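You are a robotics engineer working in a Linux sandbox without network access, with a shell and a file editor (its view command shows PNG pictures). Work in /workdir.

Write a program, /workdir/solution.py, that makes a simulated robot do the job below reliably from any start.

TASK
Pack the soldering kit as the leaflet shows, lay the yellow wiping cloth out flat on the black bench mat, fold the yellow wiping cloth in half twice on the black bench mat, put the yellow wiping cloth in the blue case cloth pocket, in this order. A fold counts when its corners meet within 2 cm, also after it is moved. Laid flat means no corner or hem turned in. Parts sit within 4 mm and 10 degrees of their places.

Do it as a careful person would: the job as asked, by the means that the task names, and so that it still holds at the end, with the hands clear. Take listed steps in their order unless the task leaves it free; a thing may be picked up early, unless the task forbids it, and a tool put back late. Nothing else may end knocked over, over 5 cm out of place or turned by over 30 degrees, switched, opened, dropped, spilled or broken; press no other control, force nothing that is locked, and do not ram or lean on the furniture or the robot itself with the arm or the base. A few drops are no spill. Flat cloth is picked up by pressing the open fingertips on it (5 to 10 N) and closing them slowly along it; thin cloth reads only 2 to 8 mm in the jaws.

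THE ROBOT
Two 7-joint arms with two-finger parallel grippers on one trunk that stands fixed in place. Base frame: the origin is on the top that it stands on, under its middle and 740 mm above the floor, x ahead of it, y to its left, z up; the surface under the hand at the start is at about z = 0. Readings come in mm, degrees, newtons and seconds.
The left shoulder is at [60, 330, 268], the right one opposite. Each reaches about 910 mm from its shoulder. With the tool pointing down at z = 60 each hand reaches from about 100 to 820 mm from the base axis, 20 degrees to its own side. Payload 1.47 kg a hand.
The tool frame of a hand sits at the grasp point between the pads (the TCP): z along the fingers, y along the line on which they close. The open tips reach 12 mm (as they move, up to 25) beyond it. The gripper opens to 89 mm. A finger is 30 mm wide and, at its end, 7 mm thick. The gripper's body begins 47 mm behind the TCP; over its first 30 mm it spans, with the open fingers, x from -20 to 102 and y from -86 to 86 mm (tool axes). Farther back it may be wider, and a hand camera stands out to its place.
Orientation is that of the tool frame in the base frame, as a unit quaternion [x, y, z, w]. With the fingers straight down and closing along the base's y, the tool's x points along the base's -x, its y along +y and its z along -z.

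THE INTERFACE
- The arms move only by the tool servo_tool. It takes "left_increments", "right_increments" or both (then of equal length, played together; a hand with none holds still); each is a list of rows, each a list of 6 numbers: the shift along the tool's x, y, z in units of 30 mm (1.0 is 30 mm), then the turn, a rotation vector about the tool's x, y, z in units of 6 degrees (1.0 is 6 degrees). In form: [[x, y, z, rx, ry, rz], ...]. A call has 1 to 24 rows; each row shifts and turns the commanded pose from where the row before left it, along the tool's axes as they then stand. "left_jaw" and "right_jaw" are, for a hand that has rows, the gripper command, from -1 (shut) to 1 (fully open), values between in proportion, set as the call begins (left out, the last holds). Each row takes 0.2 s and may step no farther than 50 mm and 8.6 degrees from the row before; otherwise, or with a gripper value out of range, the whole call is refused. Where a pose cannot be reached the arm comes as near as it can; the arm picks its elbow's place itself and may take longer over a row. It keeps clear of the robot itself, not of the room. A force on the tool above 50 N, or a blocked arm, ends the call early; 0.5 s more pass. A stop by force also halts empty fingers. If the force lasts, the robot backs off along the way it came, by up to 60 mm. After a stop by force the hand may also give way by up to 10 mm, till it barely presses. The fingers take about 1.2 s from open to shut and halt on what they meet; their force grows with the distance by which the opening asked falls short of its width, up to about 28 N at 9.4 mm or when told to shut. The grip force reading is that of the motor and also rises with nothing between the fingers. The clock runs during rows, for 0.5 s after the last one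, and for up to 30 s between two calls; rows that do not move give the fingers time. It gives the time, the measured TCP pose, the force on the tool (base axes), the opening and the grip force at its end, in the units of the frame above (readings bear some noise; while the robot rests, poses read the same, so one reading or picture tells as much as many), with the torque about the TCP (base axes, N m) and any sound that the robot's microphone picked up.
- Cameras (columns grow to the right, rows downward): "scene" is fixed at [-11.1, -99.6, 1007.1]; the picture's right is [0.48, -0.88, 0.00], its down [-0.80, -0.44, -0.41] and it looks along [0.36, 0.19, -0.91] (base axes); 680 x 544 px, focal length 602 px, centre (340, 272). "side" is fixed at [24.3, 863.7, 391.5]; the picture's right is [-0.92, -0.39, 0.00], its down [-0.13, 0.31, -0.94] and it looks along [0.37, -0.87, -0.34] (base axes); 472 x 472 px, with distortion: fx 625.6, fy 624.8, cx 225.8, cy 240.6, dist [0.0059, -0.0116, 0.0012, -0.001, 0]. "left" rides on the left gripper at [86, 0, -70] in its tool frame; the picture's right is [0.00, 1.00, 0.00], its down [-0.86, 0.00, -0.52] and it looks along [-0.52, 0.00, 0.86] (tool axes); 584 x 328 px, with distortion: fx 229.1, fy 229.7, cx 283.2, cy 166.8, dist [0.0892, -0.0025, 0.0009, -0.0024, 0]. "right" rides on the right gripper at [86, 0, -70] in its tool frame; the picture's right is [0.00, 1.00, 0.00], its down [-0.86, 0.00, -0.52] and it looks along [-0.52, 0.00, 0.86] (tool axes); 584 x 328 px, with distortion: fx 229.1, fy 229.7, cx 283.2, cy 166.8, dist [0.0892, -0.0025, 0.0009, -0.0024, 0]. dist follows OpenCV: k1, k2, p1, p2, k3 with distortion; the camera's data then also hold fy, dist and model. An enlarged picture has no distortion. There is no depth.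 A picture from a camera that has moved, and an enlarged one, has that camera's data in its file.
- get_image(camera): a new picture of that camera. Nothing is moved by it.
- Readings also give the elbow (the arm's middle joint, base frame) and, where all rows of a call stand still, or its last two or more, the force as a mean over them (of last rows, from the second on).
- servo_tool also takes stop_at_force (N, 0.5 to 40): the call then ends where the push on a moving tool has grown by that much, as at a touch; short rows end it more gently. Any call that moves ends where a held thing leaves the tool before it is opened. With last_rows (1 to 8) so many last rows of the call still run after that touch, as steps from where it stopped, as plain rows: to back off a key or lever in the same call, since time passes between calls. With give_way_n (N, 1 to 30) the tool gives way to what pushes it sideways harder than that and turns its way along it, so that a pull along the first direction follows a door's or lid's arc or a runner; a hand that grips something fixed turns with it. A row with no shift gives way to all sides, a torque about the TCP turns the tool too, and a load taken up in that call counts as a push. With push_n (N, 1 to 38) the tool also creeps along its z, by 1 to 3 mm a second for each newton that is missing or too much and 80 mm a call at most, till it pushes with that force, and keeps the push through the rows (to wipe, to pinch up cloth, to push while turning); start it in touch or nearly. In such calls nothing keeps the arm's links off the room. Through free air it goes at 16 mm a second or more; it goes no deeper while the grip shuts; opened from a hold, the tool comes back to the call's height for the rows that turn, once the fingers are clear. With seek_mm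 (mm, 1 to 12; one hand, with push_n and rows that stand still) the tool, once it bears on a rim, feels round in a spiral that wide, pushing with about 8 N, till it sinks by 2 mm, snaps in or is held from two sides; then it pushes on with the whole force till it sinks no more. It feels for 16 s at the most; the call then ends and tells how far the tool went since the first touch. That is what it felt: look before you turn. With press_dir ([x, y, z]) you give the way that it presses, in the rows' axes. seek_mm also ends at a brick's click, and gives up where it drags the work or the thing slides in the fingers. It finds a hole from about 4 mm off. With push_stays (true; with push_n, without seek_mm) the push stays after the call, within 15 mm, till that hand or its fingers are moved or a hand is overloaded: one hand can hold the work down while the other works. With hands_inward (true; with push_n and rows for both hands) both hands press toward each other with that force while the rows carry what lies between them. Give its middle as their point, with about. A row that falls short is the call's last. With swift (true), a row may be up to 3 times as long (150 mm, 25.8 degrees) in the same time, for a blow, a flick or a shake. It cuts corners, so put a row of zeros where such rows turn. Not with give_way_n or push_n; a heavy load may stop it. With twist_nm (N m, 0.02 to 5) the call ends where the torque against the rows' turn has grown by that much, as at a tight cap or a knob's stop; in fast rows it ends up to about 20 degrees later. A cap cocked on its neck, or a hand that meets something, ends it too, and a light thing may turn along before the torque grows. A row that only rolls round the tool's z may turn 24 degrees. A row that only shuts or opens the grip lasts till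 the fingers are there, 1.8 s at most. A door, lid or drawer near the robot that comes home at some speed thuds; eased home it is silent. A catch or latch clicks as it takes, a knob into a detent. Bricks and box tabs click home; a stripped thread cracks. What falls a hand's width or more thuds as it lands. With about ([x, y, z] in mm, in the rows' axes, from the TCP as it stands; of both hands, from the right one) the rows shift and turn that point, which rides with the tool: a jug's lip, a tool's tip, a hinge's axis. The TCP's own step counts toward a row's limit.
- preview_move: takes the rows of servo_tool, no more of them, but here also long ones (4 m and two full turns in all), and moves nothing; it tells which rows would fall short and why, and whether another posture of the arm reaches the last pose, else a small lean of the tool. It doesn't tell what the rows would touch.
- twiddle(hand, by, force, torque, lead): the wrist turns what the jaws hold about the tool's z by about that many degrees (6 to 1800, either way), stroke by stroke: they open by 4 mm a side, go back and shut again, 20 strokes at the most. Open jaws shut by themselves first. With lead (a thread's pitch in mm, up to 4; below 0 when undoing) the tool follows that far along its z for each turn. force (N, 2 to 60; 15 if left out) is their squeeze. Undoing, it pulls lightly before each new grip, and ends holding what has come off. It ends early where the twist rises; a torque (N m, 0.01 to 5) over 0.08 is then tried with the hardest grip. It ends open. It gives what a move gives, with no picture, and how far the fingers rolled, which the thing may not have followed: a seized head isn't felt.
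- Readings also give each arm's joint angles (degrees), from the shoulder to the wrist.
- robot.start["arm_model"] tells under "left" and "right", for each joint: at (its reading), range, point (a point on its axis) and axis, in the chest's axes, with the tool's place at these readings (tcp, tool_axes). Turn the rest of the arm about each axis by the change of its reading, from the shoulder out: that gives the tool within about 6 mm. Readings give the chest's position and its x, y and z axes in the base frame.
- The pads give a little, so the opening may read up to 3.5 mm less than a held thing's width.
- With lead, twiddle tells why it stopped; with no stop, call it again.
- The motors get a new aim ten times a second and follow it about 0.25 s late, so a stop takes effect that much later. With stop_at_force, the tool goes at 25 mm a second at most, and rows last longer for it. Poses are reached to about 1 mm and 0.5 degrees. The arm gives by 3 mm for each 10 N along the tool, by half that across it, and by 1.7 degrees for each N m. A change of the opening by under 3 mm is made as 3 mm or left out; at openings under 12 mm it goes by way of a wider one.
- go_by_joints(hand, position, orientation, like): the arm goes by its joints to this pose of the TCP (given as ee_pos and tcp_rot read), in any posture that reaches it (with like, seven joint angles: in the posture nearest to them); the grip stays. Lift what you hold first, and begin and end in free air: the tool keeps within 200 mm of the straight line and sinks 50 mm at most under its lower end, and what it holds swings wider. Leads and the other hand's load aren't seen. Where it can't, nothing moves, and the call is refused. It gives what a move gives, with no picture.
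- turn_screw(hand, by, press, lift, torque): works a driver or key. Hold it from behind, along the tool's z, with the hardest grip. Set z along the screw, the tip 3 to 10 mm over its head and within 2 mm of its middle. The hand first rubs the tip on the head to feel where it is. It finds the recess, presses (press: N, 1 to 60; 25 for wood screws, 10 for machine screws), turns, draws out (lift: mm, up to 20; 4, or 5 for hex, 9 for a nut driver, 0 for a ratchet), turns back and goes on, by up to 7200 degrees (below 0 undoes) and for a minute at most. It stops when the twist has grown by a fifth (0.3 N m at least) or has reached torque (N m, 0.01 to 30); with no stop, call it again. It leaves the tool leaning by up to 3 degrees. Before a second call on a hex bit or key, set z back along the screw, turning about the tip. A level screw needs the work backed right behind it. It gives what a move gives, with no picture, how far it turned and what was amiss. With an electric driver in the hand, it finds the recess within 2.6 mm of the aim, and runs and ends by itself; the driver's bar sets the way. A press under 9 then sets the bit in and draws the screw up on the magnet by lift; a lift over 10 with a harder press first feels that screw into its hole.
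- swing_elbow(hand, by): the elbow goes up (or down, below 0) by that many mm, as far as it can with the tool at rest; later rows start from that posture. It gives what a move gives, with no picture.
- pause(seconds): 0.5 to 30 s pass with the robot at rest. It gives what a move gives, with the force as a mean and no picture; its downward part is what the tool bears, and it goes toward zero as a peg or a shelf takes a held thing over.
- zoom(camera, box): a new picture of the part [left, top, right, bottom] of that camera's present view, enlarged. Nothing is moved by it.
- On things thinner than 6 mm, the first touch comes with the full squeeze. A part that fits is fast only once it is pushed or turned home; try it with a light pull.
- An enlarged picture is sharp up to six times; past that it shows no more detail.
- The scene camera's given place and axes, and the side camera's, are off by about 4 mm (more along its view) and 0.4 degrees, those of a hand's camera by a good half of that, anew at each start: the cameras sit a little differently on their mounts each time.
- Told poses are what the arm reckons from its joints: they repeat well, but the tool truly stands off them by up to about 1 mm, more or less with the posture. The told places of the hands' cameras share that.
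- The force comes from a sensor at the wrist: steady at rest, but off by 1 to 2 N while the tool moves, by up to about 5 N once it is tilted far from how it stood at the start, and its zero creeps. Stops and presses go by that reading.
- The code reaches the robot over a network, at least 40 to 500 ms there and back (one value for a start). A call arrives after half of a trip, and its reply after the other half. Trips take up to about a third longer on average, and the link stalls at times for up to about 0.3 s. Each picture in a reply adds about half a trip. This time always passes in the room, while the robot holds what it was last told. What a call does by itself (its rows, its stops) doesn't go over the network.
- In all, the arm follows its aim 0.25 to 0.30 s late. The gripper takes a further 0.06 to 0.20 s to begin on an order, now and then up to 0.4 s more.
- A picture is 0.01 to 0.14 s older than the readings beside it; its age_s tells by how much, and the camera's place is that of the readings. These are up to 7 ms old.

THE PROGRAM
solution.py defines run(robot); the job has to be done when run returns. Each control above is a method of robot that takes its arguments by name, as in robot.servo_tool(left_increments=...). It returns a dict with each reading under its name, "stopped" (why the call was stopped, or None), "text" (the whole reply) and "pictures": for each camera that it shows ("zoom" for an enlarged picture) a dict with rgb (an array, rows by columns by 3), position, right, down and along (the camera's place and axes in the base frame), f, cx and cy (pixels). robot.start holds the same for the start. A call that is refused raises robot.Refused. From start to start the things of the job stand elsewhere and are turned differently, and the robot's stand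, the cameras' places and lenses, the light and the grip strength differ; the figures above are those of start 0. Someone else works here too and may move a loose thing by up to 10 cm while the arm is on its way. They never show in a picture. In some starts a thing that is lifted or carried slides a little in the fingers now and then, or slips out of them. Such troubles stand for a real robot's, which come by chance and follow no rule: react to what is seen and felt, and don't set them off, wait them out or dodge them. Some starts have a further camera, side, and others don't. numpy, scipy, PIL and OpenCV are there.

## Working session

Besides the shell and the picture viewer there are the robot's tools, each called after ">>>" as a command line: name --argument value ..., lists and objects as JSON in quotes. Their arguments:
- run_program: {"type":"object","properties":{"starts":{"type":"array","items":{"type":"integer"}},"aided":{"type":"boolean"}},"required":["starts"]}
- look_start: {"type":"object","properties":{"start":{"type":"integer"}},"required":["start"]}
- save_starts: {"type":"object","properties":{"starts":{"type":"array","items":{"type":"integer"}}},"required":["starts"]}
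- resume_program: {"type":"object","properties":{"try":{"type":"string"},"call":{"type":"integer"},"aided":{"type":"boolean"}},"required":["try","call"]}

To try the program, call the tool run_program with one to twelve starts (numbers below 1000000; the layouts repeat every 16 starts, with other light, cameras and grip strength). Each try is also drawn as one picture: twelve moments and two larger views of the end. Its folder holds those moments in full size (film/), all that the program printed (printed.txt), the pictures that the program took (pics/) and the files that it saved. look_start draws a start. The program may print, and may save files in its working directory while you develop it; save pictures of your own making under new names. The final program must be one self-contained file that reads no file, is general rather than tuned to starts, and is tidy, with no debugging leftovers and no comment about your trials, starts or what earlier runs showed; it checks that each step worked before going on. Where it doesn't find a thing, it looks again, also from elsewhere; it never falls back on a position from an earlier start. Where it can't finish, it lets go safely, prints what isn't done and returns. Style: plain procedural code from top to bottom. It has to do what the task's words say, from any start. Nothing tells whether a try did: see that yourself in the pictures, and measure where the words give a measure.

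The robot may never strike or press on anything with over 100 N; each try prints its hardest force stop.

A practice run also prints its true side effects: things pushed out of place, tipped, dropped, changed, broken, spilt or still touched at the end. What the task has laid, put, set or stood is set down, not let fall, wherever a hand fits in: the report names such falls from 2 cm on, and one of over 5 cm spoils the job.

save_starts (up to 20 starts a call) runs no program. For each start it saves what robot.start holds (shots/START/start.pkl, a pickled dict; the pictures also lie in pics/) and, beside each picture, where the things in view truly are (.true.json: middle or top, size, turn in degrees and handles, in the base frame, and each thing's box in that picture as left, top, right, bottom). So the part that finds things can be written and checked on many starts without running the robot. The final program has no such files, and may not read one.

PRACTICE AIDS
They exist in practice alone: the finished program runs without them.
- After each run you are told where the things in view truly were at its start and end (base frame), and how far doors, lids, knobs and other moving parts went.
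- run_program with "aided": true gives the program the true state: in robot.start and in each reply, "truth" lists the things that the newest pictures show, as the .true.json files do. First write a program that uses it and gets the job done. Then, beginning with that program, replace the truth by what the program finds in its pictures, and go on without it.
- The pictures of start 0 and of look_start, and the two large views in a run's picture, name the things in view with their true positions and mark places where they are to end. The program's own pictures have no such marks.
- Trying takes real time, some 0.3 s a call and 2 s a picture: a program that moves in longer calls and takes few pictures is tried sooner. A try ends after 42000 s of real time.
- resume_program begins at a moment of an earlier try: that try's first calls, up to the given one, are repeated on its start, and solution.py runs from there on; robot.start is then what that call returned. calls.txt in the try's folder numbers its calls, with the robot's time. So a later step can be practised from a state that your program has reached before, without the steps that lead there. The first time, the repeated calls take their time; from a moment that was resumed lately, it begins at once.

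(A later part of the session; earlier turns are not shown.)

>>> run_program --starts '[2688,2707,2725,2747,2767,2776,2797,2814,2818,2839,2857,2874]' --aided true

```text
start 2688: the program ran to its end; ended at 698 s after 424 calls; force stops 0; side effects: none; picture: runs/051_start2688/film.png
truly, at the start (base frame, mm): orange gas can middle [416.0, -84.0, 55.0], turned -84.0 degrees; heat gel bottle middle [418.0, 152.0, 40.0], turned -45.0 degrees; red fitting brush middle [262.0, 80.0, 13.0], turned -93.0 degrees; blue fitting brush middle [235.0, 25.0, 13.0], turned -85.0 degrees; small flux tin middle [388.0, 42.0, 18.0], turned 101.0 degrees; green solder reel middle [335.0, 143.0, 23.0], turned 116.0 degrees; red tape spool middle [408.0, -26.0, 14.0], turned -177.0 degrees; brown abrasive block middle [288.0, -53.0, 15.0], turned -81.0 degrees; small olive box middle [221.0, 145.0, 16.0], turned 37.0 degrees; yellow wiping cloth middle [309.0, -221.0, 6.0], its own corners [[175.0, -148.0, 3.0], [168.0, -327.0, 1.0], [441.0, -354.0, 1.0], [446.0, -119.0, 4.0]], 64% lying open; black bench mat top [322.0, 0.0, 2.0], turned 90.0 degrees; blue case cloth pocket top [431.0, 330.0, 4.0], turned 90.0 degrees; yellow pipe tail middle [363.0, -386.0, 49.0], turned 90.0 degrees; blue pipe tail middle [311.0, -386.0, 49.0], turned 90.0 degrees; soldering kit leaflet middle [595.0, -10.0, 133.0], turned -90.0 degrees; red pipe tail middle [259.0, -386.0, 49.0], turned 90.0 degrees
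truly, at the end (base frame, mm): orange gas can middle [314.0, 405.0, 57.0], turned -83.0 degrees; heat gel bottle middle [314.0, 344.0, 42.0], turned -45.0 degrees; red fitting brush middle [314.0, 291.0, 64.0], turned -179.0 degrees; blue fitting brush middle [314.0, 248.0, 64.0], turned -176.0 degrees; small flux tin middle [252.0, 401.0, 20.0], turned 105.0 degrees; green solder reel middle [253.0, 326.0, 25.0], turned 86.0 degrees; red tape spool middle [253.0, 257.0, 16.0], turned -164.0 degrees; brown abrasive block middle [195.0, 378.0, 17.0], turned -90.0 degrees; small olive box middle [195.0, 276.0, 18.0], turned 90.0 degrees; yellow wiping cloth middle [433.0, 315.0, 9.0], its own corners [[370.0, 395.0, 5.0], [364.0, 396.0, 7.0], [365.0, 388.0, 10.0], [377.0, 393.0, 5.0]], 27% lying open; black bench mat top [322.0, 0.0, 2.0], turned 90.0 degrees; blue case cloth pocket top [431.0, 330.0, 4.0], turned 90.0 degrees; manifold leaflet middle [509.0, -670.0, 133.0], turned -90.0 degrees; new cartridge middle [205.0, 665.0, 30.0], turned 90.0 degrees; push-fit stop end middle [194.0, -553.0, 15.0], turned 90.0 degrees; blue pipe tail middle [311.0, -386.0, 49.0], turned 90.0 degrees

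start 2707: the program ran to its end; ended at 1039 s after 520 calls; force stops 1, the hardest at 50 N; side effects: none; picture: runs/051_start2707/film.png
truly, at the start (base frame, mm): orange gas can middle [390.0, 125.0, 55.0], turned 40.0 degrees; heat gel bottle middle [376.0, 191.0, 40.0], turned 178.0 degrees; red fitting brush middle [274.0, 161.0, 13.0], turned -105.0 degrees; blue fitting brush middle [271.0, 101.0, 13.0], turned -94.0 degrees; small flux tin middle [361.0, 23.0, 18.0], turned -59.0 degrees; green solder reel middle [417.0, 264.0, 23.0], turned 90.0 degrees; red tape spool middle [172.0, 187.0, 14.0], turned -177.0 degrees; brown abrasive block middle [213.0, 31.0, 15.0], turned -50.0 degrees; small olive box middle [217.0, 251.0, 16.0], turned -154.0 degrees; yellow wiping cloth middle [256.0, -123.0, 10.0], its own corners [[124.0, -45.0, 1.0], [117.0, -227.0, 1.0], [390.0, -250.0, 1.0], [392.0, -16.0, 3.0]], 64% lying open; black bench mat top [323.0, 100.0, 2.0], turned 90.0 degrees; blue case cloth pocket top [431.0, 430.0, 4.0], turned 90.0 degrees; soldering kit leaflet middle [595.0, 90.0, 133.0], turned -90.0 degrees; blue soldering case middle [345.0, 430.0, 19.0], turned -90.0 degrees; yellow pipe tail middle [363.0, -286.0, 49.0], turned 90.0 degrees; blue pipe tail middle [311.0, -286.0, 49.0], turned 90.0 degrees
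truly, at the end (base frame, mm): orange gas can middle [315.0, 505.0, 57.0], turned 38.0 degrees; heat gel bottle middle [316.0, 443.0, 42.0], turned 177.0 degrees; red fitting brush middle [314.0, 391.0, 64.0], turned 158.0 degrees; blue fitting brush middle [315.0, 347.0, 64.0], turned 179.0 degrees; small flux tin middle [254.0, 499.0, 20.0], turned -58.0 degrees; green solder reel middle [252.0, 426.0, 25.0], turned 89.0 degrees; red tape spool middle [254.0, 357.0, 16.0], turned -131.0 degrees; brown abrasive block middle [195.0, 477.0, 17.0], turned -90.0 degrees; small olive box middle [197.0, 375.0, 18.0], turned -90.0 degrees; yellow wiping cloth middle [332.0, 102.0, 5.0], its own corners [[192.0, 270.0, 3.0], [184.0, -55.0, 3.0], [458.0, -67.0, 3.0], [461.0, 260.0, 3.0]], 93% lying open; black bench mat top [323.0, 100.0, 2.0], turned 90.0 degrees; blue case cloth pocket top [431.0, 430.0, 4.0], turned 90.0 degrees; manifold leaflet middle [509.0, -570.0, 133.0], turned -90.0 degrees; yellow valve handle middle [188.0, -610.0, 10.0], turned -99.0 degrees; blue soldering case middle [345.0, 430.0, 19.0], turned -90.0 degrees; push-fit stop end middle [182.0, -400.0, 15.0], turned 90.0 degrees
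Not done: the cloth does not lie flat

start 2725: the program ran to its end; ended at 580 s after 384 calls; force stops 0; side effects: none; picture: runs/051_start2725/film.png
truly, at the start (base frame, mm): orange gas can middle [145.0, -132.0, 54.0], turned -35.0 degrees; heat gel bottle middle [379.0, -120.0, 40.0], turned -20.0 degrees; red fitting brush middle [277.0, -82.0, 13.0], turned -87.0 degrees; blue fitting brush middle [264.0, -140.0, 13.0], turned -88.0 degrees; small flux tin middle [361.0, -231.0, 18.0], turned -56.0 degrees; green solder reel middle [396.0, -11.0, 23.0], turned 60.0 degrees; red tape spool middle [308.0, -7.0, 14.0], turned 142.0 degrees; brown abrasive block middle [266.0, -235.0, 15.0], turned 95.0 degrees; small olive box middle [193.0, 25.0, 16.0], turned -14.0 degrees; yellow wiping cloth middle [297.0, -385.0, 9.0], its own corners [[164.0, -305.0, 3.0], [154.0, -486.0, 1.0], [426.0, -516.0, 1.0], [434.0, -282.0, 3.0]], 64% lying open; black bench mat top [323.0, -150.0, 2.0], turned 90.0 degrees; blue case cloth pocket top [431.0, 180.0, 4.0], turned 90.0 degrees; soldering kit leaflet middle [595.0, -160.0, 133.0], turned -90.0 degrees; yellow pipe tail middle [363.0, -536.0, 49.0], turned 90.0 degrees; red pipe tail middle [259.0, -536.0, 49.0], turned 90.0 degrees; blue soldering case middle [345.0, 180.0, 19.0], turned -90.0 degrees
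truly, at the end (base frame, mm): orange gas can middle [315.0, 255.0, 57.0], turned -31.0 degrees; heat gel bottle middle [314.0, 194.0, 42.0], turned -19.0 degrees; red fitting brush middle [314.0, 142.0, 64.0], turned -178.0 degrees; blue fitting brush middle [315.0, 99.0, 64.0], turned -179.0 degrees; small flux tin middle [253.0, 250.0, 20.0], turned -58.0 degrees; green solder reel middle [252.0, 176.0, 25.0], turned 59.0 degrees; red tape spool middle [252.0, 108.0, 16.0], turned 141.0 degrees; brown abrasive block middle [196.0, 229.0, 17.0], turned 89.0 degrees; small olive box middle [196.0, 124.0, 18.0], turned -90.0 degrees; yellow wiping cloth middle [425.0, 151.0, 13.0], its own corners [[363.0, 238.0, 5.0], [366.0, 251.0, 10.0], [379.0, 239.0, 34.0], [343.0, 127.0, 38.0]], 28% lying open; black bench mat top [323.0, -150.0, 2.0], turned 90.0 degrees; blue case cloth pocket top [431.0, 180.0, 4.0], turned 90.0 degrees; pressure reducer leaflet middle [468.0, 655.0, 133.0], turned -90.0 degrees; blue pipe tail middle [311.0, -536.0, 49.0], turned 90.0 degrees; yellow pipe tail middle [363.0, -536.0, 49.0], turned 90.0 degrees; red pipe tail middle [259.0, -536.0, 49.0], turned 90.0 degrees

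start 2747: the program ran to its end; ended at 700 s after 415 calls; force stops 0; side effects: none; picture: runs/051_start2747/film.png
truly, at the start (base frame, mm): orange gas can middle [417.0, -236.0, 55.0], turned -126.0 degrees; heat gel bottle middle [177.0, -150.0, 40.0], turned 168.0 degrees; red fitting brush middle [275.0, -120.0, 13.0], turned -89.0 degrees; blue fitting brush middle [278.0, -178.0, 13.0], turned -83.0 degrees; small flux tin middle [385.0, -163.0, 18.0], turned 90.0 degrees; green solder reel middle [430.0, -90.0, 23.0], turned 159.0 degrees; red tape spool middle [346.0, -257.0, 14.0], turned 71.0 degrees; brown abrasive block middle [208.0, -238.0, 15.0], turned 170.0 degrees; small olive box middle [268.0, -49.0, 16.0], turned -135.0 degrees; yellow wiping cloth middle [309.0, -421.0, 6.0], its own corners [[175.0, -348.0, 3.0], [167.0, -527.0, 1.0], [441.0, -554.0, 1.0], [446.0, -320.0, 4.0]], 64% lying open; black bench mat top [322.0, -200.0, 2.0], turned 90.0 degrees; blue case cloth pocket top [431.0, 130.0, 4.0], turned 90.0 degrees; yellow pipe tail middle [363.0, -586.0, 49.0], turned 90.0 degrees; blue pipe tail middle [311.0, -586.0, 49.0], turned 90.0 degrees; soldering kit leaflet middle [595.0, -210.0, 133.0], turned -90.0 degrees; white pipe liner middle [363.0, -634.0, 17.0], turned 90.0 degrees
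truly, at the end (base frame, mm): orange gas can middle [301.0, 225.0, 57.0], turned -115.0 degrees; heat gel bottle middle [306.0, 165.0, 42.0], turned 173.0 degrees; red fitting brush middle [312.0, 114.0, 64.0], turned -174.0 degrees; blue fitting brush middle [318.0, 70.0, 64.0], turned -174.0 degrees; small flux tin middle [239.0, 215.0, 20.0], turned 96.0 degrees; green solder reel middle [246.0, 142.0, 25.0], turned 166.0 degrees; red tape spool middle [254.0, 73.0, 16.0], turned 94.0 degrees; brown abrasive block middle [186.0, 186.0, 17.0], turned 96.0 degrees; small olive box middle [196.0, 84.0, 18.0], turned -84.0 degrees; yellow wiping cloth middle [380.0, -104.0, 5.0], its own corners [[211.0, -37.0, 3.0], [297.0, -299.0, 3.0], [500.0, -227.0, 12.0], [438.0, 53.0, 1.0]], 81% lying open; black bench mat top [322.0, -200.0, 2.0], turned 90.0 degrees; blue case cloth pocket top [424.0, 165.0, 4.0], turned 96.0 degrees; pressure reducer leaflet middle [469.0, 605.0, 133.0], turned -90.0 degrees; blue pipe tail middle [311.0, -586.0, 49.0], turned 90.0 degrees; yellow pipe tail middle [363.0, -586.0, 49.0], turned 90.0 degrees; red pipe tail middle [259.0, -586.0, 49.0], turned 90.0 degrees
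Not done: the cloth does not lie flat

start 2767: the program ran to its end; ended at 882 s after 457 calls; force stops 0; side effects: none; picture: runs/051_start2767/film.png
truly, at the start (base frame, mm): orange gas can middle [439.0, -145.0, 55.0], turned 21.0 degrees; heat gel bottle middle [458.0, 14.0, 40.0], turned 153.0 degrees; red fitting brush middle [272.0, -26.0, 13.0], turned -97.0 degrees; blue fitting brush middle [237.0, -79.0, 13.0], turned -85.0 degrees; small flux tin middle [353.0, -159.0, 18.0], turned -89.0 degrees; green solder reel middle [388.0, -37.0, 23.0], turned -59.0 degrees; red tape spool middle [203.0, 37.0, 14.0], turned -10.0 degrees; brown abrasive block middle [301.0, 50.0, 15.0], turned -175.0 degrees; small olive box middle [260.0, -192.0, 16.0], turned -12.0 degrees; yellow wiping cloth middle [309.0, -321.0, 6.0], its own corners [[175.0, -248.0, 3.0], [168.0, -427.0, 1.0], [441.0, -454.0, 1.0], [446.0, -219.0, 4.0]], 64% lying open; black bench mat top [323.0, -100.0, 2.0], turned 90.0 degrees; blue case cloth pocket top [431.0, 230.0, 4.0], turned 90.0 degrees; soldering kit leaflet middle [595.0, -110.0, 133.0], turned -90.0 degrees; yellow pipe tail middle [363.0, -486.0, 49.0], turned 90.0 degrees; blue pipe tail middle [311.0, -486.0, 49.0], turned 90.0 degrees; red pipe tail middle [259.0, -486.0, 49.0], turned 90.0 degrees
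truly, at the end (base frame, mm): orange gas can middle [315.0, 304.0, 57.0], turned 22.0 degrees; heat gel bottle middle [315.0, 243.0, 42.0], turned 152.0 degrees; red fitting brush middle [314.0, 191.0, 64.0], turned 178.0 degrees; blue fitting brush middle [315.0, 147.0, 64.0], turned 176.0 degrees; small flux tin middle [251.0, 299.0, 20.0], turned -90.0 degrees; green solder reel middle [253.0, 227.0, 25.0], turned -60.0 degrees; red tape spool middle [253.0, 157.0, 16.0], turned 2.0 degrees; brown abrasive block middle [195.0, 279.0, 17.0], turned -90.0 degrees; small olive box middle [196.0, 175.0, 18.0], turned -89.0 degrees; yellow wiping cloth middle [370.0, -1.0, 7.0], its own corners [[307.0, 78.0, 5.0], [316.0, 95.0, 5.0], [323.0, 88.0, 8.0], [317.0, 69.0, 3.0]], 28% lying open; black bench mat top [323.0, -100.0, 2.0], turned 90.0 degrees; blue case cloth pocket top [431.0, 230.0, 4.0], turned 90.0 degrees; pressure reducer leaflet middle [468.0, 705.0, 133.0], turned -90.0 degrees; blue pipe tail middle [311.0, -486.0, 49.0], turned 90.0 degrees; yellow pipe tail middle [363.0, -486.0, 49.0], turned 90.0 degrees; red pipe tail middle [259.0, -486.0, 49.0], turned 90.0 degrees
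Not done: the cloth is not in the pocket

start 2776: the program ran to its end; ended at 876 s after 483 calls; force stops 3, the hardest at 50 N; side effects: none; picture: runs/051_start2776/film.png
truly, at the start (base frame, mm): orange gas can middle [393.0, 208.0, 55.0], turned 156.0 degrees; heat gel bottle middle [258.0, 232.0, 40.0], turned -124.0 degrees; red fitting brush middle [275.0, 175.0, 13.0], turned -90.0 degrees; blue fitting brush middle [279.0, 135.0, 13.0], turned -90.0 degrees; small flux tin middle [440.0, 26.0, 18.0], turned -74.0 degrees; green solder reel middle [411.0, 129.0, 23.0], turned -109.0 degrees; red tape spool middle [297.0, 6.0, 14.0], turned -52.0 degrees; brown abrasive block middle [185.0, 56.0, 15.0], turned 13.0 degrees; small olive box middle [153.0, 169.0, 16.0], turned -138.0 degrees; yellow wiping cloth middle [261.0, -132.0, 9.0], its own corners [[128.0, -57.0, 1.0], [123.0, -240.0, 1.0], [396.0, -259.0, 1.0], [395.0, -24.0, 3.0]], 63% lying open; black bench mat top [323.0, 100.0, 2.0], turned 90.0 degrees; blue case cloth pocket top [431.0, 430.0, 4.0], turned 90.0 degrees; soldering kit leaflet middle [595.0, 90.0, 133.0], turned -90.0 degrees; blue soldering case middle [345.0, 430.0, 19.0], turned -90.0 degrees; yellow pipe tail middle [363.0, -286.0, 49.0], turned 90.0 degrees; blue pipe tail middle [311.0, -286.0, 49.0], turned 90.0 degrees
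truly, at the end (base frame, mm): orange gas can middle [315.0, 505.0, 57.0], turned 157.0 degrees; heat gel bottle middle [315.0, 443.0, 42.0], turned -122.0 degrees; red fitting brush middle [314.0, 392.0, 64.0], turned -166.0 degrees; blue fitting brush middle [314.0, 348.0, 64.0], turned -63.0 degrees; small flux tin middle [253.0, 500.0, 20.0], turned -75.0 degrees; green solder reel middle [253.0, 425.0, 25.0], turned -109.0 degrees; red tape spool middle [253.0, 358.0, 16.0], turned -50.0 degrees; brown abrasive block middle [197.0, 478.0, 17.0], turned 90.0 degrees; small olive box middle [196.0, 376.0, 18.0], turned 91.0 degrees; yellow wiping cloth middle [423.0, 396.0, 15.0], its own corners [[360.0, 480.0, 5.0], [364.0, 496.0, 7.0], [361.0, 488.0, 9.0], [343.0, 363.0, 35.0]], 29% lying open; black bench mat top [323.0, 100.0, 2.0], turned 90.0 degrees; blue case cloth pocket top [431.0, 430.0, 4.0], turned 90.0 degrees; manifold leaflet middle [509.0, -570.0, 133.0], turned -90.0 degrees; yellow valve handle middle [188.0, -610.0, 10.0], turned -99.0 degrees; blue soldering case middle [345.0, 430.0, 19.0], turned -90.0 degrees; white pipe liner middle [311.0, -334.0, 17.0], turned 90.0 degrees
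Not done: the cloth is not in the pocket

start 2797: the program ran to its end; ended at 706 s after 444 calls; force stops 0; side effects: none; picture: runs/051_start2797/film.png
truly, at the start (base frame, mm): orange gas can middle [250.0, 136.0, 55.0], turned -14.0 degrees; heat gel bottle middle [410.0, 126.0, 40.0], turned 23.0 degrees; red fitting brush middle [288.0, 69.0, 13.0], turned -90.0 degrees; blue fitting brush middle [286.0, -3.0, 13.0], turned -90.0 degrees; small flux tin middle [402.0, 56.0, 18.0], turned -2.0 degrees; green solder reel middle [356.0, -70.0, 23.0], turned 85.0 degrees; red tape spool middle [154.0, 45.0, 14.0], turned 54.0 degrees; brown abrasive block middle [247.0, -91.0, 15.0], turned -33.0 degrees; small olive box middle [165.0, 146.0, 16.0], turned -16.0 degrees; yellow wiping cloth middle [339.0, -221.0, 10.0], its own corners [[207.0, -139.0, 3.0], [196.0, -319.0, 1.0], [468.0, -352.0, 1.0], [479.0, -119.0, 3.0]], 64% lying open; black bench mat top [323.0, 0.0, 2.0], turned 90.0 degrees; blue case cloth pocket top [431.0, 330.0, 4.0], turned 90.0 degrees; blue soldering case middle [345.0, 330.0, 19.0], turned -90.0 degrees; soldering kit leaflet middle [595.0, -10.0, 133.0], turned -90.0 degrees; yellow pipe tail middle [363.0, -386.0, 49.0], turned 90.0 degrees; blue pipe tail middle [311.0, -386.0, 49.0], turned 90.0 degrees
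truly, at the end (base frame, mm): orange gas can middle [315.0, 405.0, 57.0], turned -14.0 degrees; heat gel bottle middle [315.0, 344.0, 42.0], turned 23.0 degrees; red fitting brush middle [314.0, 292.0, 64.0], turned -177.0 degrees; blue fitting brush middle [314.0, 248.0, 64.0], turned -179.0 degrees; small flux tin middle [252.0, 400.0, 20.0], turned -4.0 degrees; green solder reel middle [252.0, 326.0, 25.0], turned 84.0 degrees; red tape spool middle [253.0, 257.0, 16.0], turned 50.0 degrees; brown abrasive block middle [196.0, 379.0, 17.0], turned -90.0 degrees; small olive box middle [196.0, 277.0, 18.0], turned -90.0 degrees; yellow wiping cloth middle [419.0, 309.0, 12.0], its own corners [[361.0, 404.0, 5.0], [365.0, 411.0, 5.0], [361.0, 399.0, 9.0], [343.0, 304.0, 34.0]], 28% lying open; black bench mat top [323.0, 0.0, 2.0], turned 90.0 degrees; blue case cloth pocket top [431.0, 330.0, 4.0], turned 90.0 degrees; manifold leaflet middle [509.0, -670.0, 133.0], turned -90.0 degrees; blue pipe tail middle [311.0, -386.0, 49.0], turned 90.0 degrees; yellow pipe tail middle [363.0, -386.0, 49.0], turned 90.0 degrees; pressure reducer leaflet middle [469.0, 805.0, 133.0], turned -90.0 degrees

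start 2814: the program ran to its end; ended at 809 s after 415 calls; force stops 0; side effects: none; picture: runs/051_start2814/film.png
truly, at the start (base frame, mm): orange gas can middle [407.0, 72.0, 55.0], turned -15.0 degrees; heat gel bottle middle [372.0, 142.0, 40.0], turned 36.0 degrees; red fitting brush middle [303.0, 54.0, 13.0], turned -81.0 degrees; blue fitting brush middle [368.0, -4.0, 13.0], turned -90.0 degrees; small flux tin middle [161.0, 74.0, 18.0], turned 126.0 degrees; green solder reel middle [298.0, 134.0, 23.0], turned 163.0 degrees; red tape spool middle [263.0, -79.0, 14.0], turned -82.0 degrees; brown abrasive block middle [201.0, -99.0, 15.0], turned -98.0 degrees; small olive box middle [215.0, 148.0, 16.0], turned -6.0 degrees; yellow wiping cloth middle [335.0, -220.0, 10.0], its own corners [[215.0, -136.0, 16.0], [191.0, -320.0, 1.0], [464.0, -350.0, 1.0], [475.0, -121.0, 3.0]], 64% lying open; black bench mat top [323.0, 0.0, 2.0], turned 90.0 degrees; blue case cloth pocket top [431.0, 330.0, 4.0], turned 90.0 degrees; blue soldering case middle [345.0, 330.0, 19.0], turned -90.0 degrees; soldering kit leaflet middle [595.0, -10.0, 133.0], turned -90.0 degrees; yellow pipe tail middle [363.0, -386.0, 49.0], turned 90.0 degrees; blue pipe tail middle [311.0, -386.0, 49.0], turned 90.0 degrees
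truly, at the end (base frame, mm): orange gas can middle [315.0, 405.0, 57.0], turned -15.0 degrees; heat gel bottle middle [315.0, 343.0, 42.0], turned 37.0 degrees; red fitting brush middle [315.0, 292.0, 64.0], turned -176.0 degrees; blue fitting brush middle [315.0, 248.0, 64.0], turned -177.0 degrees; small flux tin middle [253.0, 401.0, 20.0], turned 127.0 degrees; green solder reel middle [253.0, 327.0, 25.0], turned 163.0 degrees; red tape spool middle [253.0, 257.0, 16.0], turned -81.0 degrees; brown abrasive block middle [196.0, 378.0, 17.0], turned -89.0 degrees; small olive box middle [196.0, 275.0, 18.0], turned -90.0 degrees; yellow wiping cloth middle [427.0, 305.0, 13.0], its own corners [[358.0, 382.0, 11.0], [397.0, 410.0, 5.0], [348.0, 323.0, 42.0], [391.0, 263.0, 5.0]], 25% lying open; black bench mat top [323.0, 0.0, 2.0], turned 90.0 degrees; blue case cloth pocket top [431.0, 330.0, 4.0], turned 90.0 degrees; manifold leaflet middle [509.0, -670.0, 133.0], turned -90.0 degrees; new cartridge middle [205.0, 665.0, 30.0], turned 90.0 degrees; blue pipe tail middle [311.0, -386.0, 49.0], turned 90.0 degrees; yellow pipe tail middle [363.0, -386.0, 49.0], turned 90.0 degrees

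start 2818: the program ran to its end; ended at 882 s after 607 calls; force stops 0; side effects: none; picture: runs/051_start2818/film.png
truly, at the start (base frame, mm): orange gas can middle [353.0, -46.0, 55.0], turned 63.0 degrees; heat gel bottle middle [300.0, 157.0, 40.0], turned 151.0 degrees; red fitting brush middle [269.0, 68.0, 13.0], turned -103.0 degrees; blue fitting brush middle [240.0, -13.0, 13.0], turned -92.0 degrees; small flux tin middle [386.0, 68.0, 18.0], turned -91.0 degrees; green solder reel middle [393.0, 159.0, 23.0], turned 167.0 degrees; red tape spool middle [424.0, -3.0, 14.0], turned -36.0 degrees; brown abrasive block middle [174.0, -62.0, 15.0], turned -7.0 degrees; small olive box middle [197.0, 145.0, 16.0], turned -27.0 degrees; yellow wiping cloth middle [309.0, -221.0, 6.0], its own corners [[175.0, -148.0, 3.0], [168.0, -327.0, 1.0], [441.0, -354.0, 1.0], [446.0, -119.0, 4.0]], 64% lying open; black bench mat top [322.0, 0.0, 2.0], turned 90.0 degrees; blue case cloth pocket top [431.0, 330.0, 4.0], turned 90.0 degrees; soldering kit leaflet middle [595.0, -10.0, 133.0], turned -90.0 degrees; blue soldering case middle [345.0, 330.0, 19.0], turned -90.0 degrees; yellow pipe tail middle [363.0, -386.0, 49.0], turned 90.0 degrees; blue pipe tail middle [311.0, -386.0, 49.0], turned 90.0 degrees
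truly, at the end (base frame, mm): orange gas can middle [314.0, 410.0, 57.0], turned 65.0 degrees; heat gel bottle middle [316.0, 348.0, 42.0], turned 151.0 degrees; red fitting brush middle [315.0, 297.0, 64.0], turned 89.0 degrees; blue fitting brush middle [315.0, 253.0, 64.0], turned -180.0 degrees; small flux tin middle [251.0, 406.0, 20.0], turned -93.0 degrees; green solder reel middle [253.0, 331.0, 25.0], turned 171.0 degrees; red tape spool middle [252.0, 262.0, 16.0], turned -23.0 degrees; brown abrasive block middle [195.0, 384.0, 17.0], turned -90.0 degrees; small olive box middle [196.0, 281.0, 18.0], turned -90.0 degrees; yellow wiping cloth middle [421.0, 314.0, 12.0], its own corners [[365.0, 407.0, 5.0], [368.0, 418.0, 6.0], [366.0, 406.0, 14.0], [343.0, 300.0, 41.0]], 28% lying open; black bench mat top [322.0, 0.0, 2.0], turned 90.0 degrees; blue case cloth pocket top [432.0, 336.0, 4.0], turned 90.0 degrees; manifold leaflet middle [509.0, -670.0, 133.0], turned -90.0 degrees; new cartridge middle [205.0, 665.0, 30.0], turned 90.0 degrees; blue pipe tail middle [311.0, -386.0, 49.0], turned 90.0 degrees; yellow pipe tail middle [363.0, -386.0, 49.0], turned 90.0 degrees

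start 2839: the program ran to its end; ended at 663 s after 452 calls; force stops 0; side effects: none; picture: runs/051_start2839/film.png
truly, at the start (base frame, mm): orange gas can middle [412.0, 37.0, 55.0], turned 143.0 degrees; heat gel bottle middle [316.0, 139.0, 40.0], turned -6.0 degrees; red fitting brush middle [275.0, 75.0, 13.0], turned -90.0 degrees; blue fitting brush middle [299.0, 27.0, 13.0], turned -87.0 degrees; small flux tin middle [343.0, -44.0, 18.0], turned 78.0 degrees; green solder reel middle [194.0, 127.0, 23.0], turned 86.0 degrees; red tape spool middle [417.0, 113.0, 14.0], turned -161.0 degrees; brown abrasive block middle [213.0, -64.0, 15.0], turned -103.0 degrees; small olive box middle [252.0, 148.0, 16.0], turned -88.0 degrees; yellow wiping cloth middle [321.0, -236.0, 10.0], its own corners [[188.0, -158.0, 3.0], [180.0, -338.0, 1.0], [453.0, -365.0, 1.0], [459.0, -132.0, 3.0]], 64% lying open; black bench mat top [322.0, 0.0, 2.0], turned 90.0 degrees; blue case cloth pocket top [431.0, 330.0, 4.0], turned 90.0 degrees; soldering kit leaflet middle [595.0, -10.0, 133.0], turned -90.0 degrees; blue soldering case middle [345.0, 330.0, 19.0], turned -90.0 degrees; yellow pipe tail middle [363.0, -386.0, 49.0], turned 90.0 degrees; blue pipe tail middle [311.0, -386.0, 49.0], turned 90.0 degrees
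truly, at the end (base frame, mm): orange gas can middle [315.0, 404.0, 57.0], turned 143.0 degrees; heat gel bottle middle [314.0, 343.0, 42.0], turned -6.0 degrees; red fitting brush middle [315.0, 292.0, 64.0], turned 180.0 degrees; blue fitting brush middle [316.0, 248.0, 64.0], turned -178.0 degrees; small flux tin middle [253.0, 399.0, 20.0], turned 80.0 degrees; green solder reel middle [252.0, 326.0, 25.0], turned 86.0 degrees; red tape spool middle [253.0, 257.0, 16.0], turned -162.0 degrees; brown abrasive block middle [196.0, 378.0, 17.0], turned -90.0 degrees; small olive box middle [196.0, 276.0, 18.0], turned -90.0 degrees; yellow wiping cloth middle [426.0, 310.0, 10.0], its own corners [[362.0, 389.0, 5.0], [358.0, 391.0, 9.0], [348.0, 378.0, 19.0], [380.0, 388.0, 5.0]], 26% lying open; black bench mat top [322.0, 0.0, 2.0], turned 90.0 degrees; blue case cloth pocket top [431.0, 330.0, 4.0], turned 90.0 degrees; manifold leaflet middle [509.0, -670.0, 133.0], turned -90.0 degrees; blue pipe tail middle [311.0, -386.0, 49.0], turned 90.0 degrees; pressure reducer leaflet middle [468.0, 805.0, 133.0], turned -90.0 degrees; yellow pipe tail middle [363.0, -386.0, 49.0], turned 90.0 degrees

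start 2857: the program ran to its end; ended at 689 s after 455 calls; force stops 2, the hardest at 50 N; side effects: none; picture: runs/051_start2857/film.png
truly, at the start (base frame, mm): orange gas can middle [422.0, 76.0, 55.0], turned -108.0 degrees; heat gel bottle middle [442.0, 143.0, 40.0], turned -30.0 degrees; red fitting brush middle [272.0, 73.0, 13.0], turned -88.0 degrees; blue fitting brush middle [283.0, 17.0, 13.0], turned -102.0 degrees; small flux tin middle [434.0, -56.0, 18.0], turned -84.0 degrees; green solder reel middle [345.0, 158.0, 23.0], turned -143.0 degrees; red tape spool middle [342.0, -101.0, 14.0], turned 2.0 degrees; brown abrasive block middle [157.0, -32.0, 15.0], turned 14.0 degrees; small olive box middle [204.0, 136.0, 16.0], turned -97.0 degrees; yellow wiping cloth middle [309.0, -221.0, 6.0], its own corners [[175.0, -148.0, 3.0], [168.0, -327.0, 1.0], [441.0, -354.0, 1.0], [446.0, -119.0, 4.0]], 64% lying open; black bench mat top [322.0, 0.0, 2.0], turned 90.0 degrees; blue case cloth pocket top [431.0, 330.0, 4.0], turned 90.0 degrees; soldering kit leaflet middle [595.0, -10.0, 133.0], turned -90.0 degrees; blue soldering case middle [345.0, 330.0, 19.0], turned -90.0 degrees; yellow pipe tail middle [363.0, -386.0, 49.0], turned 90.0 degrees; blue pipe tail middle [311.0, -386.0, 49.0], turned 90.0 degrees
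truly, at the end (base frame, mm): orange gas can middle [315.0, 404.0, 57.0], turned -110.0 degrees; heat gel bottle middle [315.0, 343.0, 42.0], turned -31.0 degrees; red fitting brush middle [316.0, 292.0, 64.0], turned 179.0 degrees; blue fitting brush middle [315.0, 249.0, 64.0], turned 180.0 degrees; small flux tin middle [252.0, 400.0, 20.0], turned -85.0 degrees; green solder reel middle [253.0, 326.0, 25.0], turned -143.0 degrees; red tape spool middle [254.0, 258.0, 16.0], turned 17.0 degrees; brown abrasive block middle [195.0, 379.0, 17.0], turned 90.0 degrees; small olive box middle [196.0, 275.0, 18.0], turned -91.0 degrees; yellow wiping cloth middle [371.0, 94.0, 8.0], its own corners [[325.0, 183.0, 3.0], [313.0, 184.0, 3.0], [315.0, 179.0, 7.0], [322.0, 171.0, 3.0]], 25% lying open; black bench mat top [322.0, 0.0, 2.0], turned 90.0 degrees; blue case cloth pocket top [431.0, 330.0, 4.0], turned 90.0 degrees; manifold leaflet middle [509.0, -670.0, 133.0], turned -90.0 degrees; blue pipe tail middle [311.0, -386.0, 49.0], turned 90.0 degrees; yellow pipe tail middle [363.0, -386.0, 49.0], turned 90.0 degrees; push-fit stop end middle [182.0, -606.0, 15.0], turned 90.0 degrees
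Not done: the cloth is not in the pocket

start 2874: the program ran to its end; ended at 643 s after 415 calls; force stops 0; side effects: none; picture: runs/051_start2874/film.png
truly, at the start (base frame, mm): orange gas can middle [400.0, 23.0, 55.0], turned 100.0 degrees; heat gel bottle middle [413.0, 119.0, 40.0], turned 48.0 degrees; red fitting brush middle [272.0, 64.0, 13.0], turned -105.0 degrees; blue fitting brush middle [273.0, -33.0, 13.0], turned -107.0 degrees; small flux tin middle [423.0, -58.0, 18.0], turned -27.0 degrees; green solder reel middle [290.0, 146.0, 23.0], turned 38.0 degrees; red tape spool middle [149.0, 45.0, 14.0], turned -128.0 degrees; brown abrasive block middle [146.0, -36.0, 15.0], turned 162.0 degrees; small olive box middle [182.0, 160.0, 16.0], turned 69.0 degrees; yellow wiping cloth middle [309.0, -221.0, 6.0], its own corners [[175.0, -148.0, 3.0], [168.0, -327.0, 1.0], [441.0, -354.0, 1.0], [446.0, -119.0, 4.0]], 64% lying open; black bench mat top [322.0, 0.0, 2.0], turned 90.0 degrees; blue case cloth pocket top [431.0, 330.0, 4.0], turned 90.0 degrees; soldering kit leaflet middle [595.0, -10.0, 133.0], turned -90.0 degrees; yellow pipe tail middle [363.0, -386.0, 49.0], turned 90.0 degrees; blue pipe tail middle [311.0, -386.0, 49.0], turned 90.0 degrees; red pipe tail middle [259.0, -386.0, 49.0], turned 90.0 degrees
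truly, at the end (base frame, mm): orange gas can middle [314.0, 404.0, 57.0], turned 100.0 degrees; heat gel bottle middle [315.0, 343.0, 42.0], turned 48.0 degrees; red fitting brush middle [314.0, 292.0, 64.0], turned -176.0 degrees; blue fitting brush middle [314.0, 248.0, 64.0], turned -177.0 degrees; small flux tin middle [252.0, 400.0, 20.0], turned -27.0 degrees; green solder reel middle [253.0, 326.0, 25.0], turned 38.0 degrees; red tape spool middle [254.0, 257.0, 16.0], turned -130.0 degrees; brown abrasive block middle [196.0, 378.0, 17.0], turned 89.0 degrees; small olive box middle [195.0, 275.0, 18.0], turned 90.0 degrees; yellow wiping cloth middle [420.0, 302.0, 13.0], its own corners [[360.0, 392.0, 5.0], [362.0, 401.0, 7.0], [362.0, 393.0, 16.0], [343.0, 303.0, 33.0]], 28% lying open; black bench mat top [322.0, 0.0, 2.0], turned 90.0 degrees; blue case cloth pocket top [431.0, 330.0, 4.0], turned 90.0 degrees; manifold leaflet middle [509.0, -670.0, 133.0], turned -90.0 degrees; blue pipe tail middle [311.0, -386.0, 49.0], turned 90.0 degrees; pressure reducer leaflet middle [468.0, 805.0, 133.0], turned -90.0 degrees; yellow pipe tail middle [363.0, -386.0, 49.0], turned 90.0 degrees
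```

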